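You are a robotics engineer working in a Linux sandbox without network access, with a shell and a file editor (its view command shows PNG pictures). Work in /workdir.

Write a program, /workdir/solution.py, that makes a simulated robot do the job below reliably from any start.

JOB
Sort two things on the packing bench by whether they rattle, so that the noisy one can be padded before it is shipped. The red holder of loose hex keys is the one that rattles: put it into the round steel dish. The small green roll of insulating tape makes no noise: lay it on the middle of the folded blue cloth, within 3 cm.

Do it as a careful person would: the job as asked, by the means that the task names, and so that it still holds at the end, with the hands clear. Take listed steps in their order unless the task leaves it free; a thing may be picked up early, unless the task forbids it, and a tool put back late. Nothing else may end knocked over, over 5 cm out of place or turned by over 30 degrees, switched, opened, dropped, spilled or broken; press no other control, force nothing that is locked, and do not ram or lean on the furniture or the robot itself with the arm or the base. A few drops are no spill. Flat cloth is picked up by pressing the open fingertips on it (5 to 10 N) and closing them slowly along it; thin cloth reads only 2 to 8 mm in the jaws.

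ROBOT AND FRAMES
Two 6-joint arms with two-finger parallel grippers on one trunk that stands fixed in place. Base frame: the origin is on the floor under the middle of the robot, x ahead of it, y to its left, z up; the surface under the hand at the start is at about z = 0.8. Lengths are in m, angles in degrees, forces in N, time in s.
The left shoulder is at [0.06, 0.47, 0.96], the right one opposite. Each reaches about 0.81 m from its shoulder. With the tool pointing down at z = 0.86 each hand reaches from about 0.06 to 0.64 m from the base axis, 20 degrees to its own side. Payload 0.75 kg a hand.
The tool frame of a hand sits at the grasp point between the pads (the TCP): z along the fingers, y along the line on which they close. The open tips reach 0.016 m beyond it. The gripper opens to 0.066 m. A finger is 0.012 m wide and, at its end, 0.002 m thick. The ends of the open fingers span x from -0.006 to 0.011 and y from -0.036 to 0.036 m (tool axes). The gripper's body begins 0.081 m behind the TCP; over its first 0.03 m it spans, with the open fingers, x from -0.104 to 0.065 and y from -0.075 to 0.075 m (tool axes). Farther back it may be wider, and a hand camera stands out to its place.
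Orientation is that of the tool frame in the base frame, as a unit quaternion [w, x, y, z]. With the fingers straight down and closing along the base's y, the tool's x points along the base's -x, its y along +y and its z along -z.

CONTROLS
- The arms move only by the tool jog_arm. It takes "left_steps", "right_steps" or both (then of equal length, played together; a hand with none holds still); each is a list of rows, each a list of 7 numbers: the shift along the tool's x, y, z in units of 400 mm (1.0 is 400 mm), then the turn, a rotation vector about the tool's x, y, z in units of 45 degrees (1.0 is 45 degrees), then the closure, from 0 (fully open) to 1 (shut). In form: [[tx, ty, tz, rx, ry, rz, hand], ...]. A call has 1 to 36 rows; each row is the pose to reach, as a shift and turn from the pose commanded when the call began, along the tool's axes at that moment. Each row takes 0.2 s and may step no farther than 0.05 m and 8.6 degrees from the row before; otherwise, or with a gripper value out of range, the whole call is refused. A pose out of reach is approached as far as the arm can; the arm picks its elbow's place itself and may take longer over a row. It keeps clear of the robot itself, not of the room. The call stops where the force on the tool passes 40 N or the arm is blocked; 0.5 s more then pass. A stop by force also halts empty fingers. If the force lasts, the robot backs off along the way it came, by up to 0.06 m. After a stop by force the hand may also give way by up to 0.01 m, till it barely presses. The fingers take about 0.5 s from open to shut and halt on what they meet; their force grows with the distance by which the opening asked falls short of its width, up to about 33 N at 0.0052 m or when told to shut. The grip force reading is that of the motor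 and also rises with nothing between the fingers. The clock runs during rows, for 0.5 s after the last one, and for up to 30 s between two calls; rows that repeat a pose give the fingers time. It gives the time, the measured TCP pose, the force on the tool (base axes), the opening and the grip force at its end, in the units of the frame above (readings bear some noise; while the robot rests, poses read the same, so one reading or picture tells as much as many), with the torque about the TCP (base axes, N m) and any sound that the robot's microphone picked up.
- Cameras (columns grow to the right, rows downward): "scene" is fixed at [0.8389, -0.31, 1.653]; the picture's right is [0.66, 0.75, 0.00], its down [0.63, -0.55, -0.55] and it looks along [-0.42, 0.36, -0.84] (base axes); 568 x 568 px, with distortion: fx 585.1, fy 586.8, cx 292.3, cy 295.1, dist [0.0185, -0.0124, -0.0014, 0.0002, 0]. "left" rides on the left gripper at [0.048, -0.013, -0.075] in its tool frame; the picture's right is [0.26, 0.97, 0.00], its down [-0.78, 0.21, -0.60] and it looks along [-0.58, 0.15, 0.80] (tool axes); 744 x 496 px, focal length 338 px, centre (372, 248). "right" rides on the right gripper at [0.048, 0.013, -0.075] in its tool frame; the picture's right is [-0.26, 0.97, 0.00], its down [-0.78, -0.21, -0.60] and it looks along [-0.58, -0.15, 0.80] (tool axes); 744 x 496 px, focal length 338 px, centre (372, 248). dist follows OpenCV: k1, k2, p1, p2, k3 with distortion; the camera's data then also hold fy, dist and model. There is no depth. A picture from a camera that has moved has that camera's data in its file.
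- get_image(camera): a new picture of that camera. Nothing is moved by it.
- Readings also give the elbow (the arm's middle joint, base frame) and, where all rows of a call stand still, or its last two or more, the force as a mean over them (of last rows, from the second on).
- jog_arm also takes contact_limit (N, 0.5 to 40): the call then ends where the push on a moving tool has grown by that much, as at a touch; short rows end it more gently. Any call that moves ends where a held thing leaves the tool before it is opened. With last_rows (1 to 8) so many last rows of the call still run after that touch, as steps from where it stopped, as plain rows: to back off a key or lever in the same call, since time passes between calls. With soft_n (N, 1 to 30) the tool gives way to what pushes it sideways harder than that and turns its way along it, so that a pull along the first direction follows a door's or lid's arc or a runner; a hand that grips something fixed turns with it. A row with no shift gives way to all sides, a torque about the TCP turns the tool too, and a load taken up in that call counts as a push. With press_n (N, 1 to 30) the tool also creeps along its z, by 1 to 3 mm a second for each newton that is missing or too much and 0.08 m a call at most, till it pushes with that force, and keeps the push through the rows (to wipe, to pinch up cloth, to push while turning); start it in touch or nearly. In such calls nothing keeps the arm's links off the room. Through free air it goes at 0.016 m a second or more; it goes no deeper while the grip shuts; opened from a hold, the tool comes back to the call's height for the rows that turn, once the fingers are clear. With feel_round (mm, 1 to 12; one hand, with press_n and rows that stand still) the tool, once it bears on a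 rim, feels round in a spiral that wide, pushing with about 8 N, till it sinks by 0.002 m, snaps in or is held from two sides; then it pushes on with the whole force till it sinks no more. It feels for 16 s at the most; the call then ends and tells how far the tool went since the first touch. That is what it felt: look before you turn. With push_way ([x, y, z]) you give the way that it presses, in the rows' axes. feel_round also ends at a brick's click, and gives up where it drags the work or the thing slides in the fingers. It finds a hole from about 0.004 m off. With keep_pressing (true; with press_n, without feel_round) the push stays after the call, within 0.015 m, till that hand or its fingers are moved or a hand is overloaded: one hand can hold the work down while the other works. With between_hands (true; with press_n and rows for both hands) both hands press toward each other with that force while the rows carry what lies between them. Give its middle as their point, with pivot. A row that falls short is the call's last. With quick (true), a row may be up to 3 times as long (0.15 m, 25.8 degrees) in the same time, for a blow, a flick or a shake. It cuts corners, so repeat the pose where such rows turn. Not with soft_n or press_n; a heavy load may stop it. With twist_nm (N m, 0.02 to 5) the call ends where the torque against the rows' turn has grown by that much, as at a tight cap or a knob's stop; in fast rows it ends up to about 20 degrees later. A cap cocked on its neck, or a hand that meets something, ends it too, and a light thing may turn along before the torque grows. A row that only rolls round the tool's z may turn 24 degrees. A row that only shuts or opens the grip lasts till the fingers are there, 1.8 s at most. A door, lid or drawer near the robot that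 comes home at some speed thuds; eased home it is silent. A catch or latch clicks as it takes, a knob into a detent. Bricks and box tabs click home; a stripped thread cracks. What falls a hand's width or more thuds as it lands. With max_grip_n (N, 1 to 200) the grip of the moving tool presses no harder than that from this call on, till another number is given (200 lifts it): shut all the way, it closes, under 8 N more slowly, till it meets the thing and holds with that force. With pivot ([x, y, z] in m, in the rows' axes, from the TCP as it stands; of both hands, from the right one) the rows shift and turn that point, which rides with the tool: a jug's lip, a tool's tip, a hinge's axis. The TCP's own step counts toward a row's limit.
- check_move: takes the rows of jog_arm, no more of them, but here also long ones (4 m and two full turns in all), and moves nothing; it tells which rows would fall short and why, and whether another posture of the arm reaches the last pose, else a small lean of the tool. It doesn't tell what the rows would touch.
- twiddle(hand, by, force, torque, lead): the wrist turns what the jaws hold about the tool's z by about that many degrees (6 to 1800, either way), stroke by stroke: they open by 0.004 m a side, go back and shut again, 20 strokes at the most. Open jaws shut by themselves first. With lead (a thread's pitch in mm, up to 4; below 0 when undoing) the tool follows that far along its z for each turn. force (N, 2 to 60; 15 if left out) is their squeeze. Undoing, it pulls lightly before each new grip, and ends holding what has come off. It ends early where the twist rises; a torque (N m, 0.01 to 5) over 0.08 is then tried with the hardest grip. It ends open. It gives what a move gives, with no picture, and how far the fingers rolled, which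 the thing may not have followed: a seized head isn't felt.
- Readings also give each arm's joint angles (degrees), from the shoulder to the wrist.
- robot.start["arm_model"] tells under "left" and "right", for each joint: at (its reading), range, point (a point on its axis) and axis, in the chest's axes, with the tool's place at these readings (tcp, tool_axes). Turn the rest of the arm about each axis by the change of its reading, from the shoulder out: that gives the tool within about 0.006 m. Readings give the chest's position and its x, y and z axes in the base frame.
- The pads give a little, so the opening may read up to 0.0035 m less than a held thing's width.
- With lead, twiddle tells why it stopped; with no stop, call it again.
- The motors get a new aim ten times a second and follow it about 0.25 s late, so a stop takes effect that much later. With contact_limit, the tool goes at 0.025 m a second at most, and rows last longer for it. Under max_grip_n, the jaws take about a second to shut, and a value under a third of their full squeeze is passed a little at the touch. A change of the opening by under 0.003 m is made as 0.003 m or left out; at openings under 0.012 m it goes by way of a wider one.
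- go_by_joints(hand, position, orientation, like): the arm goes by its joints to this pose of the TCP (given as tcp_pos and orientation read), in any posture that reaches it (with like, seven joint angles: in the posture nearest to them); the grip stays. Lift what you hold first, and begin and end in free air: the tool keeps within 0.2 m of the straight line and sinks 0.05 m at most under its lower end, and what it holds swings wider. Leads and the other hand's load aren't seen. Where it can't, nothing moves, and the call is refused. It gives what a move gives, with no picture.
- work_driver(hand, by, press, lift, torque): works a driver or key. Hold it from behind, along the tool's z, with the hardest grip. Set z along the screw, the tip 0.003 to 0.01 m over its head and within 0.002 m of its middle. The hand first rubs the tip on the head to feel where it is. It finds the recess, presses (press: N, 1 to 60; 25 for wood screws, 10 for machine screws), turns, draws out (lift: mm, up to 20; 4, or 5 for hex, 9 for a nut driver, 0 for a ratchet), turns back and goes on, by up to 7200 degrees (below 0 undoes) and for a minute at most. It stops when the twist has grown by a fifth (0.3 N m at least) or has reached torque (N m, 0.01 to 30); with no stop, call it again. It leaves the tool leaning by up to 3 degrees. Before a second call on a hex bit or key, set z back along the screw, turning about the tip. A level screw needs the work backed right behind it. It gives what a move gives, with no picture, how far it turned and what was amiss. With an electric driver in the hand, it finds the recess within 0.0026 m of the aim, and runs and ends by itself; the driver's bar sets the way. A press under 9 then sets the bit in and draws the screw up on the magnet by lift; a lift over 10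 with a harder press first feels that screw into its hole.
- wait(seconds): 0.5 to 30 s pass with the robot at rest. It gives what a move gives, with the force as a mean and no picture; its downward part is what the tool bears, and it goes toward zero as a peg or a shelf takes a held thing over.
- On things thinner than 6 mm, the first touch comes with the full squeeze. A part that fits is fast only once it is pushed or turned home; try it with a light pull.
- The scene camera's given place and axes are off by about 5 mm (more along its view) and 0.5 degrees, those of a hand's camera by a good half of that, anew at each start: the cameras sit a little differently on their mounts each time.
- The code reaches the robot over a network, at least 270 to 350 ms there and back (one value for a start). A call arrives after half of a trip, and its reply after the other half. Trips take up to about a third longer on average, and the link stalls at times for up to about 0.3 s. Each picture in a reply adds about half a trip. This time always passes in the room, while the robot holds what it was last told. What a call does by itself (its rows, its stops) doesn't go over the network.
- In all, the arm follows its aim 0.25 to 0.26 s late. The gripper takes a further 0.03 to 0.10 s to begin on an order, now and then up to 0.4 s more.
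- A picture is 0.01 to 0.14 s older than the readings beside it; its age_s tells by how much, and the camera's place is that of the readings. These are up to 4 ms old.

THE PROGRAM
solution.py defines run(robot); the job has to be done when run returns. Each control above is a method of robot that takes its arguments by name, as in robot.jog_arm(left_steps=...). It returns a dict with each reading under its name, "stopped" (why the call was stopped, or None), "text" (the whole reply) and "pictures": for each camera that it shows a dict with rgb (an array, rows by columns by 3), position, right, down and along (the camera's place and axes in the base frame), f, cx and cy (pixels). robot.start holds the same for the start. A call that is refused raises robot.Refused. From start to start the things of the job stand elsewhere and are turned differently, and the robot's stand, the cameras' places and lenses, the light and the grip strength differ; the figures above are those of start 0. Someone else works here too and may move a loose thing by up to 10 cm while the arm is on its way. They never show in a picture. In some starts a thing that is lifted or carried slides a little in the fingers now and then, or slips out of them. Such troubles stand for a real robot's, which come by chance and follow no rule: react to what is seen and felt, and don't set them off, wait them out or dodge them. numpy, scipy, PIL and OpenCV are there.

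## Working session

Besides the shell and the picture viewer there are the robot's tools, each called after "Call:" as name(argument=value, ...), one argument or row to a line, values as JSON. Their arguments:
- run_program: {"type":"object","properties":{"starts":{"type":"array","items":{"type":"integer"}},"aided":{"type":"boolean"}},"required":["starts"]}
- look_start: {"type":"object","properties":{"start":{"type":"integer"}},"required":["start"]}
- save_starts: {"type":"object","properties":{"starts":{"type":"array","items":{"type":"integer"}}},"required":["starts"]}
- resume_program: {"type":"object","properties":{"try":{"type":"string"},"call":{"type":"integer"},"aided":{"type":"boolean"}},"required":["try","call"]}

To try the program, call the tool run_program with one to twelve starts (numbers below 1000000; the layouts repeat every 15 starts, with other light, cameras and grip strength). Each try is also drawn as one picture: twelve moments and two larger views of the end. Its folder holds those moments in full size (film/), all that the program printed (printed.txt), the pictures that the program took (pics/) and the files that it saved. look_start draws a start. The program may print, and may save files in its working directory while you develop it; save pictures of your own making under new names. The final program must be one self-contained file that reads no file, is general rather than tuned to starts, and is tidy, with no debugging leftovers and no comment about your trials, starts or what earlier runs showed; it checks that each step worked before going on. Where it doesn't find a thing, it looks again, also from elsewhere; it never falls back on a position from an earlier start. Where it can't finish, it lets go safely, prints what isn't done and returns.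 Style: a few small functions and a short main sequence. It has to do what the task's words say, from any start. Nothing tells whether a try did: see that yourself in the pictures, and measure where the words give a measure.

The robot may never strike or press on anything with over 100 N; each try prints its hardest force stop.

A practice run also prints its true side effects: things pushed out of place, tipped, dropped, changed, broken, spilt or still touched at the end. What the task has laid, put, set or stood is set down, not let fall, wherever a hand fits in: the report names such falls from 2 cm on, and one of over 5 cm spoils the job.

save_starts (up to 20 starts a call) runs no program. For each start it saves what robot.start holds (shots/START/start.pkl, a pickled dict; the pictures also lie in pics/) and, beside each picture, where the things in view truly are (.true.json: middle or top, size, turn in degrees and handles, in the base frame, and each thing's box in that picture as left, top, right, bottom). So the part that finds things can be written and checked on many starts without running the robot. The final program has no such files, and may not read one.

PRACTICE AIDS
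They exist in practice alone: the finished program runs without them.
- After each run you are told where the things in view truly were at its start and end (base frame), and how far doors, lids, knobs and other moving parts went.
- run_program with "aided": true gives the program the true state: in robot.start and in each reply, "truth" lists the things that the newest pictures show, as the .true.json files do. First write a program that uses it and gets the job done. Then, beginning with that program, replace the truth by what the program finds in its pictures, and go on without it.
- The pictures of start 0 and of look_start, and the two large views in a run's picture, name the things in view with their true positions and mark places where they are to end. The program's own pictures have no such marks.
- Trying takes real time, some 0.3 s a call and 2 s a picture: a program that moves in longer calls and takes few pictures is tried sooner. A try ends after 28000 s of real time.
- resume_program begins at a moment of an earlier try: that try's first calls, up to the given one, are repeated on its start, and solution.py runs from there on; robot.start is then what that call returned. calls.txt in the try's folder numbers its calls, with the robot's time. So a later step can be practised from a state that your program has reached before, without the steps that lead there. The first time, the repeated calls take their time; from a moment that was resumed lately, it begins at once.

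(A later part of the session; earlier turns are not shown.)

View /tmp/m.png

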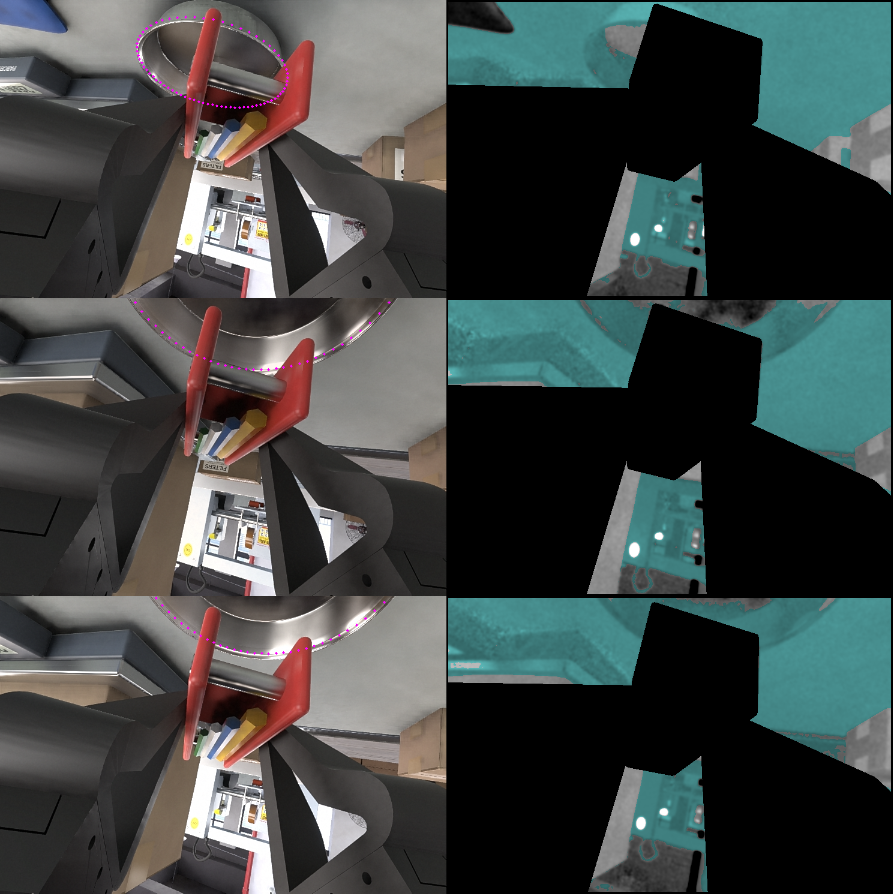

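```bash
cd /workdir && cat dev/build.sh && cat dev/vis.py
```

```text
#!/bin/sh
cd /workdir; cat dev/vis.py dev/act.py dev/job.py dev/dbg.py > solution.py; python -m py_compile solution.py
"""Put the red hex key holder into the steel dish, then the green tape on the blue cloth."""
from collections import namedtuple

import cv2
import numpy as np
from scipy.ndimage import map_coordinates
from scipy.optimize import least_squares, minimize
from scipy.spatial.transform import Rotation

BENCH = 0.80                                      # height of the bench top
AREA = np.array([[0.14, -0.50], [0.86, 0.50]])    # corners of the part of the bench that is searched
UP = np.array([0.0, 0.0, 1.0])


# ---------------------------------------------------------------- geometry

def turn(axes, degrees):
    return Rotation.from_euler(axes, degrees, degrees=True).as_matrix()


def ring(radius, z=0.0, count=72):
    angle = np.linspace(0, 2 * np.pi, count, endpoint=False)
    return np.c_[radius * np.cos(angle), radius * np.sin(angle), np.full(count, z)]


def grid(*axes):
    return np.stack(np.meshgrid(*axes), -1).reshape(-1, len(axes))


def box(length, width, height):
    return grid([-length / 2, length / 2], [-width / 2, width / 2], [0, height])


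def apart(a, b):
    """Horizontal distance between two points."""
    return float(np.hypot(a[0] - b[0], a[1] - b[1]))


def inside_area(point):
    return bool(np.all(point[:2] > AREA[0]) and np.all(point[:2] < AREA[1]))


# ---------------------------------------------------------------- the things

# colour: hue, hue spread and least saturation; shape: points round the thing, its foot at the origin
Thing = namedtuple('Thing', 'name colour shape')
HOLDER = Thing('hex key holder', (0, 9, 62), box(0.104, 0.034, 0.028))
TAPE = Thing('tape roll', (63, 20, 62), np.r_[ring(0.031), ring(0.031, 0.019)])
CLOTH = Thing('blue cloth', (110, 7, 105), box(0.156, 0.156, 0.012))
DISH = Thing('steel dish', None, ring(0.0735, 0.043))
YELLOW_KEY = (20, 9, 90)

# foot: middle of the underside; miss: mean misfit of the outline; seen: share of the outline in view
Sighting = namedtuple('Sighting', 'foot yaw slope miss seen')


# ---------------------------------------------------------------- seeing

class Picture:
    """A picture with its camera. A hand camera's lean about `pivot` is uncertain, and is fitted."""

    def __init__(self, data, pivot=None):
        self.lens = np.array([[data['f'], 0, data['cx'] - 0.5],
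                              [0, data.get('fy', data['f']), data['cy'] - 0.5], [0, 0, 1]])
        self.rgb = data['rgb']
        if 'dist' in data:
            self.rgb = cv2.undistort(self.rgb, self.lens, np.array(data['dist'], float))
        self.eye = np.array(data['position'], float)
        self.axes = np.array([data['right'], data['down'], data['along']], float)
        self.pivot = self.eye if pivot is None else pivot
        self.height_doubt, self.lean_doubt = (0.0002, 0.01) if pivot is None else (0.008, 3.0)
        self.hsv = cv2.cvtColor(cv2.GaussianBlur(self.rgb, (3, 3), 0), cv2.COLOR_RGB2HSV).astype(int)
        self.clear = np.zeros(self.rgb.shape[:2], np.uint8)     # 0 at the border and on the fingers
        self.clear[3:-3, 3:-3] = 1

    def project(self, points, lean=(0, 0)):
        points = (points - self.pivot) @ turn('xy', lean) + self.pivot
        local = (points - self.eye) @ self.axes.T @ self.lens.T
        return local[..., :2] / np.maximum(local[..., 2:], 1e-3)

    def cast(self, pixels, z, lean=(0, 0)):
        """Where the rays through these pixels meet the height z."""
        leaning = turn('xy', lean).T
        eye = (self.eye - self.pivot) @ leaning + self.pivot
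        rays = np.c_[pixels, np.ones(len(pixels))] @ np.linalg.inv(self.lens).T @ self.axes @ leaning
        return eye + rays * (z - eye[2]) / np.minimum(rays[:, 2:], -1e-3)

    def pixel_size(self, point):
        return max((point - self.eye) @ self.axes[2], 0.03) / self.lens[0, 0]

    def mask(self, hue, spread, saturation):
        h, s, v = np.moveaxis(self.hsv, 2, 0)
        return ((abs((h - hue + 90) % 180 - 90) <= spread) & (s > saturation) & (s * v > 4500)).astype(np.uint8)

    def hide(self, points):
        """Take what lies behind these points out of the clear part of the picture."""
        hull = cv2.convexHull(self.project(points).astype(np.int32))
        cv2.fillConvexPoly(self.clear, hull, 0)
        cv2.polylines(self.clear, [hull], True, 0, 9)

    def bare(self):
        """Mask of what is grey and light like the bench, and so hides nothing."""
        s, v = self.hsv[..., 1], self.hsv[..., 2]
        return ((s < 70) & (v > 0.42 * np.percentile(v, 75))).astype(np.uint8) & self.clear


def sample(image, pixels, order=0):
    return map_coordinates(image, [pixels[..., 1], pixels[..., 0]], order=order)


def shows_keys(picture, outline):
    within = np.zeros_like(picture.clear)
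    cv2.fillConvexPoly(within, cv2.convexHull(outline.astype(np.int32)), 1)
    return (within & picture.mask(*YELLOW_KEY)).sum() > 0.004 * within.sum()


def patches(picture, thing, level):
    """Outlines of the largest patches of the thing's colour, each with the pieces that lie next to it."""
    contours, _ = cv2.findContours(picture.mask(*thing.colour), cv2.RETR_EXTERNAL, cv2.CHAIN_APPROX_SIMPLE)
    radius = np.linalg.norm(thing.shape[:, :2], axis=1).max()
    pieces = []
    for contour in sorted(contours, key=cv2.contourArea)[-60:]:
        pixels, area = contour[:, 0].astype(float), cv2.contourArea(contour)
        middle = picture.cast(pixels.mean(0)[None], level + thing.shape[:, 2].mean())[0]
        scale = picture.pixel_size(middle)
        key = thing is not HOLDER and min(cv2.minAreaRect(contour)[1]) * scale < 0.009
        if area > 6 and 1e-5 < area * scale ** 2 < 6 * radius ** 2 and inside_area(middle) and not key:
            pieces.append((area * scale ** 2, middle, pixels))
    pieces.sort(key=lambda piece: -piece[0])
    for area, middle, _ in pieces[:4]:
        if area > 0.04 * radius ** 2:
            yield np.vstack([pixels for _, m, pixels in pieces if apart(m, middle) < 1.3 * radius])


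def fit_outline(picture, thing, outline, foot, yaw, held):
    """Fit the thing's shape to an outline. Where the outline is hidden, the shape may reach beyond it."""
    ways = ring(1.0, count=48)[:, :2]
    extents = outline @ ways.T
    free = picture.bare() | picture.mask(*CLOTH.colour) & picture.clear
    shown = sample(free, outline[extents.argmax(0)] + 4 * ways) > 0
    start = np.r_[foot, yaw, 0, 0]
    doubt = np.array([0.05, 0.05, picture.height_doubt, 60, picture.lean_doubt, picture.lean_doubt])
    if held:
        doubt[2:] = 0.01, 5, 4, 12

    def corners(x):
        if held:
            return picture.project(thing.shape @ turn('ZXY', x[3:]).T + x[:3])
        return picture.project(thing.shape @ turn('z', x[3]).T + x[:3], x[4:])

    def misfit(x, open_ways):
        beyond = (corners(x) @ ways.T).max(0) - extents.max(0) - 0.5
        return np.r_[np.where(open_ways, beyond, np.minimum(beyond, 0)) / grain, 2 * (x - start) / doubt]

    x, open_ways = start, shown
    grain = max(1.0, 0.012 * np.ptp(thing.shape[:, 1]) / picture.pixel_size(foot))
    for _ in range(2):
        x = least_squares(misfit, x, args=(open_ways,), loss='soft_l1', x_scale=doubt, max_nfev=40).x
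        pixels = corners(x)
        open_ways = shown & (sample(picture.clear, pixels[(pixels @ ways.T).argmax(0)]) > 0)
    miss = abs(misfit(x, open_ways)[:len(ways)]).sum() / max(open_ways.sum(), 1) * grain * picture.pixel_size(x[:3])
    return Sighting(x[:3], x[3], x[4:], miss, open_ways.mean())


def best(sightings, thing):
    size = np.ptp(thing.shape, axis=0)
    sightings = [s for s in sightings if s.miss < 0.08 * size[0] and s.seen > 0.2]
    return min(sightings, key=lambda s: (s.miss + 0.02 * size[1]) / s.seen, default=None)


def find_loose(picture, thing, level=BENCH):
    """The holder or the tape, lying at this level."""
    outlines = list(patches(picture, thing, level))
    if thing is HOLDER:
        outlines = [outline for outline in outlines if shows_keys(picture, outline)] or outlines
    sightings = []
    for outline in outlines:
        flat = picture.cast(outline, level + thing.shape[:, 2].mean())
        middle, _, yaw = cv2.minAreaRect(flat[:, :2].astype(np.float32))
        for quarter in (0, 90) if thing is HOLDER else (0,):
            sightings.append(fit_outline(picture, thing, outline, np.r_[middle, level], yaw + quarter, False))
    return best(sightings, thing)


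def find_held(picture, thing, foot, yaw):
    """The holder or the tape in the hand, near where it should be."""
    return best([fit_outline(picture, thing, outline, foot, yaw, True)
                 for outline in patches(picture, thing, foot[2])], thing)


def fit_square(picture, outline, foot, yaw):
    """Fit the cloth's square to the parts of an outline that border on the bare bench."""
    hull = cv2.convexHull(outline.astype(np.float32))[:, 0]
    sides = np.roll(hull, -1, 0) - hull
    lengths = np.linalg.norm(sides, axis=1)
    which, part = np.divmod(np.interp(np.linspace(0, lengths.sum(), 120, endpoint=False),
                                      np.r_[0, lengths.cumsum()], np.arange(len(hull) + 1)), 1)
    which = which.astype(int)
    pixels = hull[which] + part[:, None] * sides[which]
    outward = (sides[:, ::-1] * [1, -1] / lengths[:, None])[which]
    shown = (sample(picture.bare(), pixels + 4 * outward) & sample(picture.mask(*CLOTH.colour), pixels - 4 * outward)) > 0
    half, _, thickness = CLOTH.shape[-1]
    swell = 1 / (1 - thickness / (picture.eye[2] - BENCH))
    start = np.r_[foot[:2], yaw, 0, 0]
    doubt = np.array([0.02, 0.02, 30, picture.lean_doubt / 2, picture.lean_doubt / 2])

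    def misfit(x):
        flat, eye = (((points - np.r_[x[:2], 0]) @ turn('z', x[2]))[..., :2]
                     for points in (picture.cast(pixels, BENCH, x[3:]), picture.eye))
        beyond = np.minimum(abs(flat), abs(eye + (flat - eye) / swell)).max(1) - half
        return np.r_[np.where(shown, beyond, np.maximum(beyond, 0)) / 0.006, (x - start) / doubt]

    x = least_squares(misfit, start, loss='soft_l1', x_scale=doubt, max_nfev=40).x
    steps = np.linalg.norm(np.diff(picture.cast(np.r_[pixels, pixels[:1]], BENCH), axis=0), axis=1)
    miss = 0.006 * abs(misfit(x)[:len(pixels)]).sum() / max(shown.sum(), 1)
    return Sighting(np.r_[x[:2], BENCH], x[2], x[3:], miss, steps[shown].sum() / (8 * half))


def find_cloth(picture, expected=None):
    sightings = []
    for outline in patches(picture, CLOTH, BENCH):
        middle, _, yaw = cv2.minAreaRect(picture.cast(outline, BENCH)[:, :2].astype(np.float32))
        guesses = [expected[:2]] if expected else [(middle, yaw), (middle, yaw + 45)]
        sightings += [fit_square(picture, outline, *guess) for guess in guesses]
    return best(sightings, CLOTH)


def find_dish(picture, expected=None):
    """The dish's rim: a round edge of its size, within which the picture is less green than the bench."""
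    logs = np.log(cv2.GaussianBlur(picture.rgb.astype(np.float32), (0, 0), 1.2) + 5)
    green, warm = (cv2.GaussianBlur(logs @ np.float32(mix), (0, 0), 1.2) for mix in ((-0.5, 1, -0.5), (1, 0, -1)))
    grey, bare = (picture.hsv[..., 1] < 75) & (picture.clear > 0), picture.bare() > 0
    bench = grey & (abs(green - np.percentile(green[bare], 65)) < 0.035) & (warm < np.percentile(warm[bare], 35) + 0.15)
    steel = grey | (picture.mask(0, 12, 0) & picture.clear > 0)      # the steel may mirror the red holder
    steel, bench = steel.astype(np.float32), bench.astype(np.float32)
    spokes, (radius, _, height) = ring(1.0), DISH.shape[0]

    def likeness(middle, gap, lean=(0, 0), order=1):
        outer, inner = (picture.project(middle + (radius + way) * spokes, lean) for way in (gap, -gap))
        tint, light = (sample(image, outer, order) - sample(image, inner, order) for image in (green, logs[..., 1]))
        shown = sample(bench, outer, order) * sample(steel, inner, order)
        return shown * (np.clip(tint / 0.03, -1, 1) + np.clip(abs(light) / 0.2, 0, 1) - 0.4), shown

    area = AREA if expected is None else expected.foot[:2] + [[-0.12], [0.12]]
    middles = grid(*(np.arange(low, high, 0.006) for low, high in area.T), [BENCH + height])
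    scores = likeness(middles[:, None], 0.006, order=0)[0].mean(1)
    x = np.r_[middles[scores.argmax()], 0, 0]
    start, doubt = x, np.array([0.02, 0.02, picture.height_doubt, picture.lean_doubt, picture.lean_doubt])
    for gap in (0.006, 0.003):
        x = climb(lambda x: likeness(x[:3], gap, x[3:])[0].mean() - 0.01 * np.sum(((x - start) / doubt) ** 2),
                  x, np.minimum(doubt / 2, [gap, gap, gap, 2, 2]))
    score, shown = likeness(x[:3], 0.003, x[3:])
    DBG[:] = [score.mean().round(2), shown.mean().round(2), (score.sum()/max(1,shown.sum())).round(2)]
    least, clearness = (0.2, 1.0) if expected else (0.5, 0.65)
    if score.mean() < least or score.sum() < clearness * shown.sum():
        return None
    return Sighting(x[:3] - height * UP, 0.0, x[3:], 0.0, shown.mean())


def climb(score, start, steps):
    simplex = np.vstack([np.zeros(len(start)), np.eye(len(start))])
    options = dict(initial_simplex=simplex, xatol=0.03, fatol=1.0, maxfev=400)
    return start + steps * minimize(lambda x: -score(start + steps * x), simplex[0], method='Nelder-Mead', options=options).x


def find(picture, thing, expected=None):
    if thing is DISH:
        return find_dish(picture, expected)
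    return find_cloth(picture, expected) if thing is CLOTH else find_loose(picture, thing)

DBG=[]
```

```bash
cd /workdir && cat dev/act.py
```

```text
# ---------------------------------------------------------------- the hands

PAD = np.array([0.003, 0.0, 0.006])     # middle of the fingertips' pads, in tool axes
WRIST = 0.206                           # from the pads back to the wrist
HEEL = np.array([0.065, 0.0, -0.087])   # from the pads to the corner of the gripper that dips when it tilts
ARM = 0.606                             # upper arm and forearm together; they are about equally long
OPEN = 0.066
TILTS = np.arange(0, 46, 3.0)
DOWN = np.diag([-1.0, 1.0, -1.0])
# Outline of a fingertip as the hand's camera sees it, in tool axes, with y counted from the pad's face.
FINGERTIP = np.array([[0.0155, 0.019, -0.02], [0.0096, -0.0004, 0.0153],
                      [-0.0003, -0.0007, 0.0146], [-0.0132, 0.0029, -0.02]])
FINGER = np.r_[FINGERTIP, [[0.02, 0.04, -0.035], [-0.03, 0.003, -0.06], [-0.03, 0.06, -0.06], [0.012, 0.06, -0.05]]]


def attitude(heading, tilt, roll=0.0):
    """Tool axes for fingers that point down, raised by `tilt` toward the compass direction `heading`."""
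    return turn('ZYX', [heading, -tilt, roll]) @ DOWN


class Hand:
    """One arm with its gripper and camera. Its points are those of the pads, in the base frame."""

    def __init__(self, robot, readings, side):
        self.robot, self.readings, self.side = robot, readings, side
        self.sign = 1 if side == 'left' else -1
        self.shoulder = np.array([0.06, 0.47 * self.sign, 0.96])
        self.opening = OPEN
        self.load = None        # points round the held thing, in tool axes from the pads
        self.mount = np.zeros(3)
        self.mount = self.mount_error(self.picture(robot.start['pictures'][side]))

    @property
    def axes(self):
        w, x, y, z = self.readings[self.side + '_orientation']
        return Rotation.from_quat([x, y, z, w]).as_matrix()

    @property
    def tcp(self):
        return np.array(self.readings[self.side + '_tcp_pos'])

    @property
    def point(self):
        return self.tcp + self.axes @ PAD

    @property
    def angles(self):
        return Rotation.from_matrix(self.axes @ DOWN).as_euler('ZYX', degrees=True) * [1, -1, 1]

    @property
    def width(self):
        return self.readings[self.side + '_gripper_width']

    def outward(self, point):
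        return np.degrees(np.arctan2(point[1] - self.shoulder[1], point[0] - self.shoulder[0]))

    def strain(self, point, angles):
        """0 for an easy pose; 1 with the arm stretched, the wrist straight or the heel low over bench or stand."""
        axes = attitude(*angles)
        wrist, heel = point - WRIST * axes[:, 2], point + axes @ HEEL
        span = np.linalg.norm(wrist - self.shoulder)
        droop = np.degrees(np.arccos(min(span / ARM, 1)) - np.arcsin((wrist - self.shoulder)[2] / span))
        under, aside, _ = axes[:, 2] @ attitude(self.outward(wrist), 90 - droop)
        crook = max(under, abs(aside) + min(under, 0))
        low = max(0.845 - heel[2], min(0.23 - heel[0], 0.875 - heel[2]))
        return max(0, (span - 0.555) / 0.04, (0.35 - crook) / 0.2, low / 0.025)

    def easiest(self, foot, grip, tilt_cost, headings=None, rolls=(0,)):
        """The best angles for holding a thing at `foot` and lifting it from there; None if it is out of reach."""
        if headings is None:
            headings = self.outward(foot) + np.array([0, -15, 15, -30, 30, -45, 45])
        choices = []
        for angles in grid(headings, TILTS, rolls):
            point = foot + turn('z', angles[0]) @ grip
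            strain = max(self.strain(point + lift * UP, angles) for lift in (0, 0.08))
            if strain < 1:
                turning = ((angles[0] - headings[0]) / 30) ** 2 + (angles[2] / 4) ** 2
                choices.append((10 * strain ** 2 + tilt_cost(angles[1]) + turning, angles))
        return min(choices, key=lambda choice: choice[0], default=(0, None))[1]

    def take(self, thing, foot, yaw, slope=(0, 0)):
        """Note how a thing that lies like this sits in the hand."""
        self.load = (thing.shape @ turn('ZXY', [yaw, *slope]).T + foot - self.point) @ self.axes

    def holding_at(self, spot, angles):
        """Where the pads are when the held thing's middle is over the spot and its underside at that height."""
        load = self.load @ attitude(*angles).T
        return spot - np.r_[load.mean(0)[:2], load[:, 2].min()]

    def fingers(self, shape):
        """The points `shape` of both fingers."""
        return [self.tcp + ((shape + [0, self.width / 2, 0]) * [1, side, 1]) @ self.axes.T for side in (1, -1)]

    def picture(self, data):
        picture = Picture(data, self.point)
        picture.eye += self.axes @ self.mount
        for finger in self.fingers(FINGER):
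            picture.hide(finger)
        return picture

    def look(self):
        return self.picture(self.robot.get_image(camera=self.side)['pictures'][self.side])

    def mount_error(self, picture):
        """How far the camera sits off its given place, from where its picture shows the fingertips."""
        light = np.log(cv2.GaussianBlur(picture.hsv[..., 2].astype(np.float32), (0, 0), 1.0) + 5)
        points, normals = [], []
        for finger in self.fingers(FINGERTIP):
            pixels = picture.project(finger)
            for a, b, share in ((1, 0, 0.5), (1, 2, 0.9), (2, 3, 0.5)):
                normal = (pixels[b] - pixels[a])[::-1] * [1, -1]
                normal *= np.sign(normal @ (pixels[a] - pixels.mean(0))) / np.linalg.norm(normal)
                points += [finger[a] + part * (finger[b] - finger[a]) for part in np.linspace(0.1, share, 10)]
                normals += [normal] * 10
        points, normals = np.array(points), np.array(normals)

        def contrast(shift, gap):
            pixels = picture.project(points - shift @ self.axes.T)
            outside, inside = (sample(light, pixels + way * normals, 1) for way in (gap, -gap))
            return np.clip(outside - inside, -0.3, 0.9).mean(-1)

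        shifts = grid(*[np.arange(-0.009, 0.0091, 0.001)] * 3)
        best = shifts[contrast(shifts[:, None], 3.0).argmax()]
        return climb(lambda shift: contrast(shift, 1.5), best, np.full(3, 0.0007))

    def jog(self, rows):
        reply = self.robot.jog_arm(**{self.side + '_steps': np.array(rows, float).tolist()})
        self.readings.update(reply)
        return not reply['stopped']

    def move(self, point, angles=None, step=0.03):
        """Go along a straight line; without angles the hand keeps its attitude. False if it was stopped."""
        start, start_angles, tcp, axes = self.point, self.angles, self.tcp, self.axes
        swing = np.zeros(3) if angles is None else angles - start_angles
        count = int(min(max(np.linalg.norm(point - start) / step, np.linalg.norm(swing) / 6) + 1, 35))
        rows = []
        for part in np.r_[np.arange(1, count + 1) / count, 1]:
            turned = attitude(*(start_angles + part * swing))
            shift = axes.T @ (start + part * (point - start) - turned @ PAD - tcp)
            spin = Rotation.from_matrix(axes.T @ turned).as_rotvec(degrees=True)
            rows.append([*shift / 0.4, *spin / 45, 1 - self.opening / OPEN])
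        return self.jog(rows)

    def settle(self, point, angles=None, within=0.004, or_higher=False):
        """Move, and make up for what the joints' friction has held back. False if it didn't get there."""
        def aim():
            return np.r_[point[:2], max(point[2], self.point[2])] if or_higher else point

        for _ in range(4):
            if not self.move(aim(), angles):
                return False
            if np.linalg.norm(aim() - self.point) < within:
                break
        return np.linalg.norm(aim() - self.point) < within + 0.01

    def sink(self, point, slant=UP):
        """Go down a line to a point in ever shorter steps. At a touch, take the push off again and stay."""
        free_push, held_back = 16.0, 0.0
        for _ in range(30):
            height = self.point[2]
            depth = height - point[2]
            step = min(depth, np.clip(depth / 2.5, 0.004, 0.012))
            if depth < 0.0015 or not self.move(point + slant * (depth - step), step=0.006):
                return
            short, push = step - (height - self.point[2]), self.readings[self.side + '_ft_force'][2]
            free_push, held_back = (push, 0.0) if short < 0.3 * step else (free_push, held_back + short)
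            if push > free_push + 4:
                self.move(self.point + min(held_back, 0.008) * UP)
                return

    def set_jaws(self, opening):
        openings = np.r_[np.linspace(self.width, opening, 4)[1:], opening, opening].clip(0, OPEN)
        self.opening = openings[-1]
        self.jog([[0] * 6 + [1 - value / OPEN] for value in openings])

    def rise(self, height):
        """Go straight up to this height at least. False if it didn't get there."""
        for _ in range(5):
            if self.point[2] > height - 0.008:
                return True
            self.move(np.r_[self.point[:2], height])
        return False

    def park(self):
        spot = np.array([0.29, 0.40 * self.sign, BENCH + 0.24])
        if np.linalg.norm(spot - self.point) > 0.04:
            self.rise(BENCH + 0.10)
            self.settle(spot, [self.outward(spot), 0, 0], within=0.04)
```

```bash
cd /workdir && cat dev/job.py && cat dev/dbg.py
```

```text
# ---------------------------------------------------------------- the job

# grip: from the thing's foot to the pads, along and across the heading; jaws: opening to take it;
# widths: range of openings that mean it is held; floor: height of the goal's top over the bench
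Job = namedtuple('Job', 'thing goal side grip jaws widths floor')
JOBS = (Job(HOLDER, DISH, 'left', np.array([-0.015, 0, 0.016]), 0.060, (0.022, 0.042), 0.014),
        Job(TAPE, CLOTH, 'right', np.array([0, 0.023, 0.014]), 0.037, (0.008, 0.021), 0.020))
CARRY = BENCH + 0.08        # height of a carried thing's underside: clear of the dish, also if the arm sags
ATTEMPTS = 6


def scene_picture(robot):
    return Picture(robot.get_image(camera='scene')['pictures']['scene'])


def views(robot, hands):
    """Pictures of the bench: from the scene camera with the hands out of the way, then from the hands."""
    for hand in hands:
        hand.park()
    yield scene_picture(robot)
    for hand in hands:
        hand.set_jaws(OPEN)
        for reach, bearing in ((0.28, 65), (0.48, 60), (0.48, 30), (0.28, 30)):
            heading = -hand.sign * bearing
            hand.settle(hand.shoulder + turn('z', heading) @ [reach, 0, 0.05], [heading, 0, 0], within=0.03)
            yield hand.look()
        hand.park()


def find_thing(picture, job, goal):
    """The job's thing, on its goal or else on the bench."""
    seen = goal and find_loose(picture, job.thing, BENCH + job.floor)
    return seen if seen and apart(seen.foot, goal.foot) < 0.07 else find_loose(picture, job.thing)


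def is_placed(picture, job, goal):
    if job.goal is CLOTH:
        seen = find_thing(picture, job, goal)
        return seen is not None and apart(seen.foot, goal.foot) < 0.02
    rim = goal.foot + DISH.shape[0, 2] * UP
    return any(max(apart(point, rim) for point in picture.cast(outline, rim[2], goal.slope)) < 0.083
               for outline in patches(picture, HOLDER, BENCH + job.floor) if shows_keys(picture, outline))


def survey(robot, hands, job):
    """Whether the thing lies on its goal, and the sightings of both."""
    seen = goal = None
    for picture in views(robot, hands):
        shown = find(picture, job.goal)
        if shown and is_placed(picture, job, shown):
            return True, None, None
        goal = goal or shown
        seen = seen or find_thing(picture, job, goal)
        if seen and goal:
            break
    return False, seen, goal


def along(yaw, heading):
    """The one of the two directions of the line `yaw` that is nearer to the heading."""
    return heading + (yaw - heading + 90) % 180 - 90


def choose_grip(hand, job, seen, goal):
    """Angles for taking the thing. They tilt as far as the goal will need, so that it is set down level."""
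    at_goal = hand.easiest(goal.foot + job.floor * UP, job.grip, lambda tilt: (tilt / 25) ** 2)
    needed = 0 if at_goal is None else at_goal[1]
    headings, rolls = ([along(seen.yaw, hand.outward(seen.foot))], (0, -6, 6, -12, 12)) if job.thing is HOLDER else (None, (0,))
    return hand.easiest(seen.foot, job.grip, lambda tilt: (tilt / 25) ** 2 + (max(needed - tilt, 0) / 6) ** 2,
                        headings, rolls)


def approach(job, seen, angles):
    """The point where the pads take the thing, and the way back from there along the fingers per unit of height."""
    fingers = attitude(*angles)[:, 2]
    return seen.foot + turn('z', angles[0]) @ job.grip + 0.0003 * abs(angles[2]) * UP, fingers / fingers[2]


def line_up(hand, job, seen, goal):
    """Bring the jaws close over the thing by the hand's camera. Gives its last sighting, or None if it is lost."""
    shift = np.inf
    for _ in range(10):
        if shift > 0.03:
            hand.rise(BENCH + 0.10)
            angles = choose_grip(hand, job, seen, goal)
            if angles is None:
                return None
        near = shift < 0.015
        point, slant = approach(job, seen, angles)
        standoff = 0.06 * slant if near else attitude(*angles) @ [0.02, 0, -0.11]
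        if not hand.settle(point + standoff, angles, within=0.012):
            return None
        if near:
            hand.sink(point + 0.035 * slant, slant)
        last, seen = seen, find_thing(hand.look(), job, goal)
        if seen is None:
            return None
        shift = apart(seen.foot, last.foot)
        skew = along(seen.yaw, angles[0]) - angles[0] if job.thing is HOLDER else 0
        angles[0] += skew
        if near and shift < 0.006 and abs(skew) < 4:
            return seen
    return None


def holds(hand, job):
    return job.widths[0] < hand.width < job.widths[1]


def pick(hand, job, seen, goal):
    """Take the thing and lift it. Gives its last sighting on the bench, or None if the hand is empty."""
    hand.set_jaws(job.jaws)
    seen = line_up(hand, job, seen, goal)
    if seen is None:
        return None
    point, slant = approach(job, seen, hand.angles)
    hand.sink(point, slant)
    if np.linalg.norm(hand.point - point) < 0.008:
        hand.set_jaws(0)
        if holds(hand, job):
            hand.take(job.thing, seen.foot, hand.angles[0])
            hand.rise(CARRY + job.grip[2])
    if hand.opening == 0 and holds(hand, job):
        return seen
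    hand.load = None
    hand.set_jaws(job.jaws)
    return None


def check_load(hand, job, picture):
    """See how the held thing sits in the fingers, in case it has slid."""
    foot = hand.point + hand.axes @ hand.load.mean(0) - job.thing.shape.mean(0)
    held = find_held(picture, job.thing, foot, hand.angles[0])
    if held and np.linalg.norm(held.foot - foot) < 0.04:
        hand.take(job.thing, held.foot, held.yaw, held.slope)


def find_goal(hand, job, picture, expected):
    picture.hide(hand.point + hand.load @ hand.axes.T)
    return find(picture, job.goal, expected)


def carry(hand, job, spot, angles, back=0.0):
    """Carry the held thing over a spot, or `back` short of it. False if it is lost or the hand is stopped."""
    point = hand.holding_at(np.r_[spot[:2], CARRY], angles) - turn('z', angles[0]) @ [back, 0, 0]
    return (holds(hand, job) and hand.rise(point[2])
            and hand.settle(point, angles, 0.006 + back / 10, or_higher=True) and holds(hand, job))


def centre_over(hand, job, goal, angles):
    """The goal as it is seen with the held thing over it; None if it isn't seen from there."""
    for _ in range(3):
        if not carry(hand, job, goal.foot, angles):
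            return None
        last, goal = goal, find_goal(hand, job, hand.look(), goal)
        if goal is None or not 0.01 < apart(goal.foot, last.foot) < 0.04:
            break
    return goal


def set_down(hand, job, spot):
    """Lower the held thing onto a spot, and let go unless it has met something on the way."""
    point = hand.holding_at(spot, hand.angles)
    hand.sink(point - 0.004 * UP)
    rests = holds(hand, job) and hand.point[2] < point[2] + 0.015
    if rests:
        hand.set_jaws(hand.width + 0.016)
        hand.load = None
    hand.rise(CARRY + job.grip[2])
    return rests


def place(robot, hand, job, goal):
    """Bring the held thing over its goal by the hand's camera and set it down there."""
    tilt = hand.angles[1]
    for attempt in range(5):
        angles = hand.easiest(goal.foot + job.floor * UP, job.grip, lambda other: ((other - tilt) / 5) ** 2)
        if angles is None or not carry(hand, job, goal.foot, angles, back=0.09):
            continue
        picture = hand.look()
        check_load(hand, job, picture)
        ahead = find_goal(hand, job, picture, goal) or find(scene_picture(robot), job.goal)
        last, goal = goal, ahead or goal
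        if apart(goal.foot, last.foot) > 0.04:
            continue
        below = centre_over(hand, job, goal, angles)
        goal = below or goal
        over = holds(hand, job) and apart(hand.holding_at(goal.foot, angles), hand.point) < 0.016
        if over and (below or (ahead and attempt > 0)) and set_down(hand, job, goal.foot + job.floor * UP):
            return


def put_back(hand, job, spot, angles):
    """Let go of a thing that could not be placed: on the bench, where it was taken."""
    for _ in range(3):
        if holds(hand, job) and carry(hand, job, spot, angles) and set_down(hand, job, spot):
            return


def do_job(robot, hands, job):
    hand = hands[job.side]
    for attempt in range(ATTEMPTS + 1):
        done, seen, goal = survey(robot, sorted(hands.values(), key=lambda other: other is not hand), job)
        if done or not (seen and goal) or attempt == ATTEMPTS:
            return done
        seen = pick(hand, job, seen, goal)
        if seen:
            angles = hand.angles * [1, 1, 0]
            place(robot, hand, job, goal)
            if hand.load is not None:
                put_back(hand, job, seen.foot, angles)
                hand.load = None


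def run(robot):
    readings = dict(robot.start)
    hands = {side: Hand(robot, readings, side) for side in ('left', 'right')}
    for job in JOBS:
        done = do_job(robot, hands, job)
        print(job.thing.name, 'done' if done else 'NOT done')
    for hand in hands.values():
        hand.park()


# ---- development instrumentation
import pickle, traceback, time as _time
np.set_printoptions(suppress=True, linewidth=200)
LOG = []
_OUT = open('trace.txt', 'w')
_print = print
def print(*a):
    _print(*a); _print(*a, file=_OUT)
def tr(*a):
    _print(*a, file=_OUT)
def fmt(s):
    return None if s is None else (np.round(s.foot * 1000).astype(int).tolist(), round(float(s.yaw)), np.round(s.slope, 1).tolist(), round(float(s.miss) * 1000, 1), round(float(s.seen), 2))
_move, _jaws, _run = Hand.move, Hand.set_jaws, run
def move(self, point, angles=None, **k):
    d = np.linalg.norm(point - self.point)
    ok = _move(self, point, angles, **k); r = self.readings
    tr(f"{r['time_s']:.0f} {self.side[0]} d{d*1000:.0f} at", np.round(self.point * 1000).astype(int), 'err', np.round((self.point - point) * 1000).astype(int), np.round(self.angles).astype(int), 'q', np.round(r[self.side + '_joint angles']).astype(int)[[3, 4, 5, 6]], 'F', np.round(r[self.side + '_ft_force']).astype(int), f'w{self.width*1000:.1f}', r['stopped'] or '')
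    if r['stopped']: EV.append('STOP:' + r['stopped'][:32])
    if abs(r[self.side + '_joint angles'][4]) > 140: EV.append('FLIP')
    return ok
def jaws(self, *a, **k):
    _jaws(self, *a, **k); tr('   jaws', np.round(a, 4), self.width, self.readings[self.side + '_gripper_force'], np.round(self.point * 1000), self.readings['stopped'] or '')
Hand.move, Hand.set_jaws = move, jaws
EV = []
def _wrap(name, form, event=None):
    f = globals()[name]
    def g(*a, **k):
        r = f(*a, **k); tr('    ', name, form(r, a))
        if event: EV.append(event(r, a))
        return r
    globals()[name] = g
_wrap('find_thing', lambda r, a: fmt(r))
_wrap('find_held', lambda r, a: (fmt(r), 'exp', np.round(a[2] * 1000)))
_wrap('find', lambda r, a: (a[1].name, fmt(r), [round(float(v), 2) for v in DBG] if a[1] is DISH else ''))
_wrap('is_placed', lambda r, a: r)
_wrap('choose_grip', lambda r, a: r, lambda r, a: 'grip' + ('None' if r is None else '%d' % r[1]))
_wrap('survey', lambda r, a: r[0], lambda r, a: 'S+' if r[0] else 'S' if r[1] and r[2] else 'S?')
_wrap('line_up', lambda r, a: fmt(r), lambda r, a: 'lined' if r else 'LOST')
_wrap('pick', lambda r, a: bool(r), lambda r, a: 'picked' if r else 'NOPICK')
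_wrap('set_down', lambda r, a: r, lambda r, a: 'down' if r else 'NODOWN')
_wrap('put_back', lambda r, a: r, lambda r, a: 'PUTBACK')
class Spy:
    def __init__(self, robot): self.r = robot; self.start = robot.start; self.last = robot.start; self.n = 0; self.Refused = robot.Refused
    def __getattr__(self, name):
        def call(**k):
            r = getattr(self.r, name)(**k); self.n += 1
            if name == 'get_image':
                LOG.append((self.n, k['camera'], {a: b for a, b in self.last.items() if a not in ('pictures', 'text')}, {a: b for a, b in r['pictures'][k['camera']].items() if a != 'rgb'}, r.get('truth')))
                tr('  pic', len(LOG) - 1, k['camera'], 'call', self.n, ' '.join(f"{t['name'][:4]}{t['centre']}{t.get('yaw')}" for t in r.get('truth') or [] if t['name'][:4] in ('hex ', 'insu', 'stee', 'fold')))
            elif 'time_s' in r:
                self.last = r
                extra = [l for l in r['text'].split('\n') if not l.startswith(('time_s', 'left', 'right', 'chest', 'stops so'))]
                if extra: tr('   TEXT', extra)
            return r
        return call
def run(robot):
    spy = Spy(robot)
    try:
        _run(spy)
    finally:
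        print(' '.join(EV), '| pics', len(LOG), 'calls', spy.n, 't', spy.last['time_s'])
        pickle.dump(LOG, open('log.pkl', 'wb')); pickle.dump(dict(robot.start), open('start.pkl', 'wb')); _OUT.close()
```

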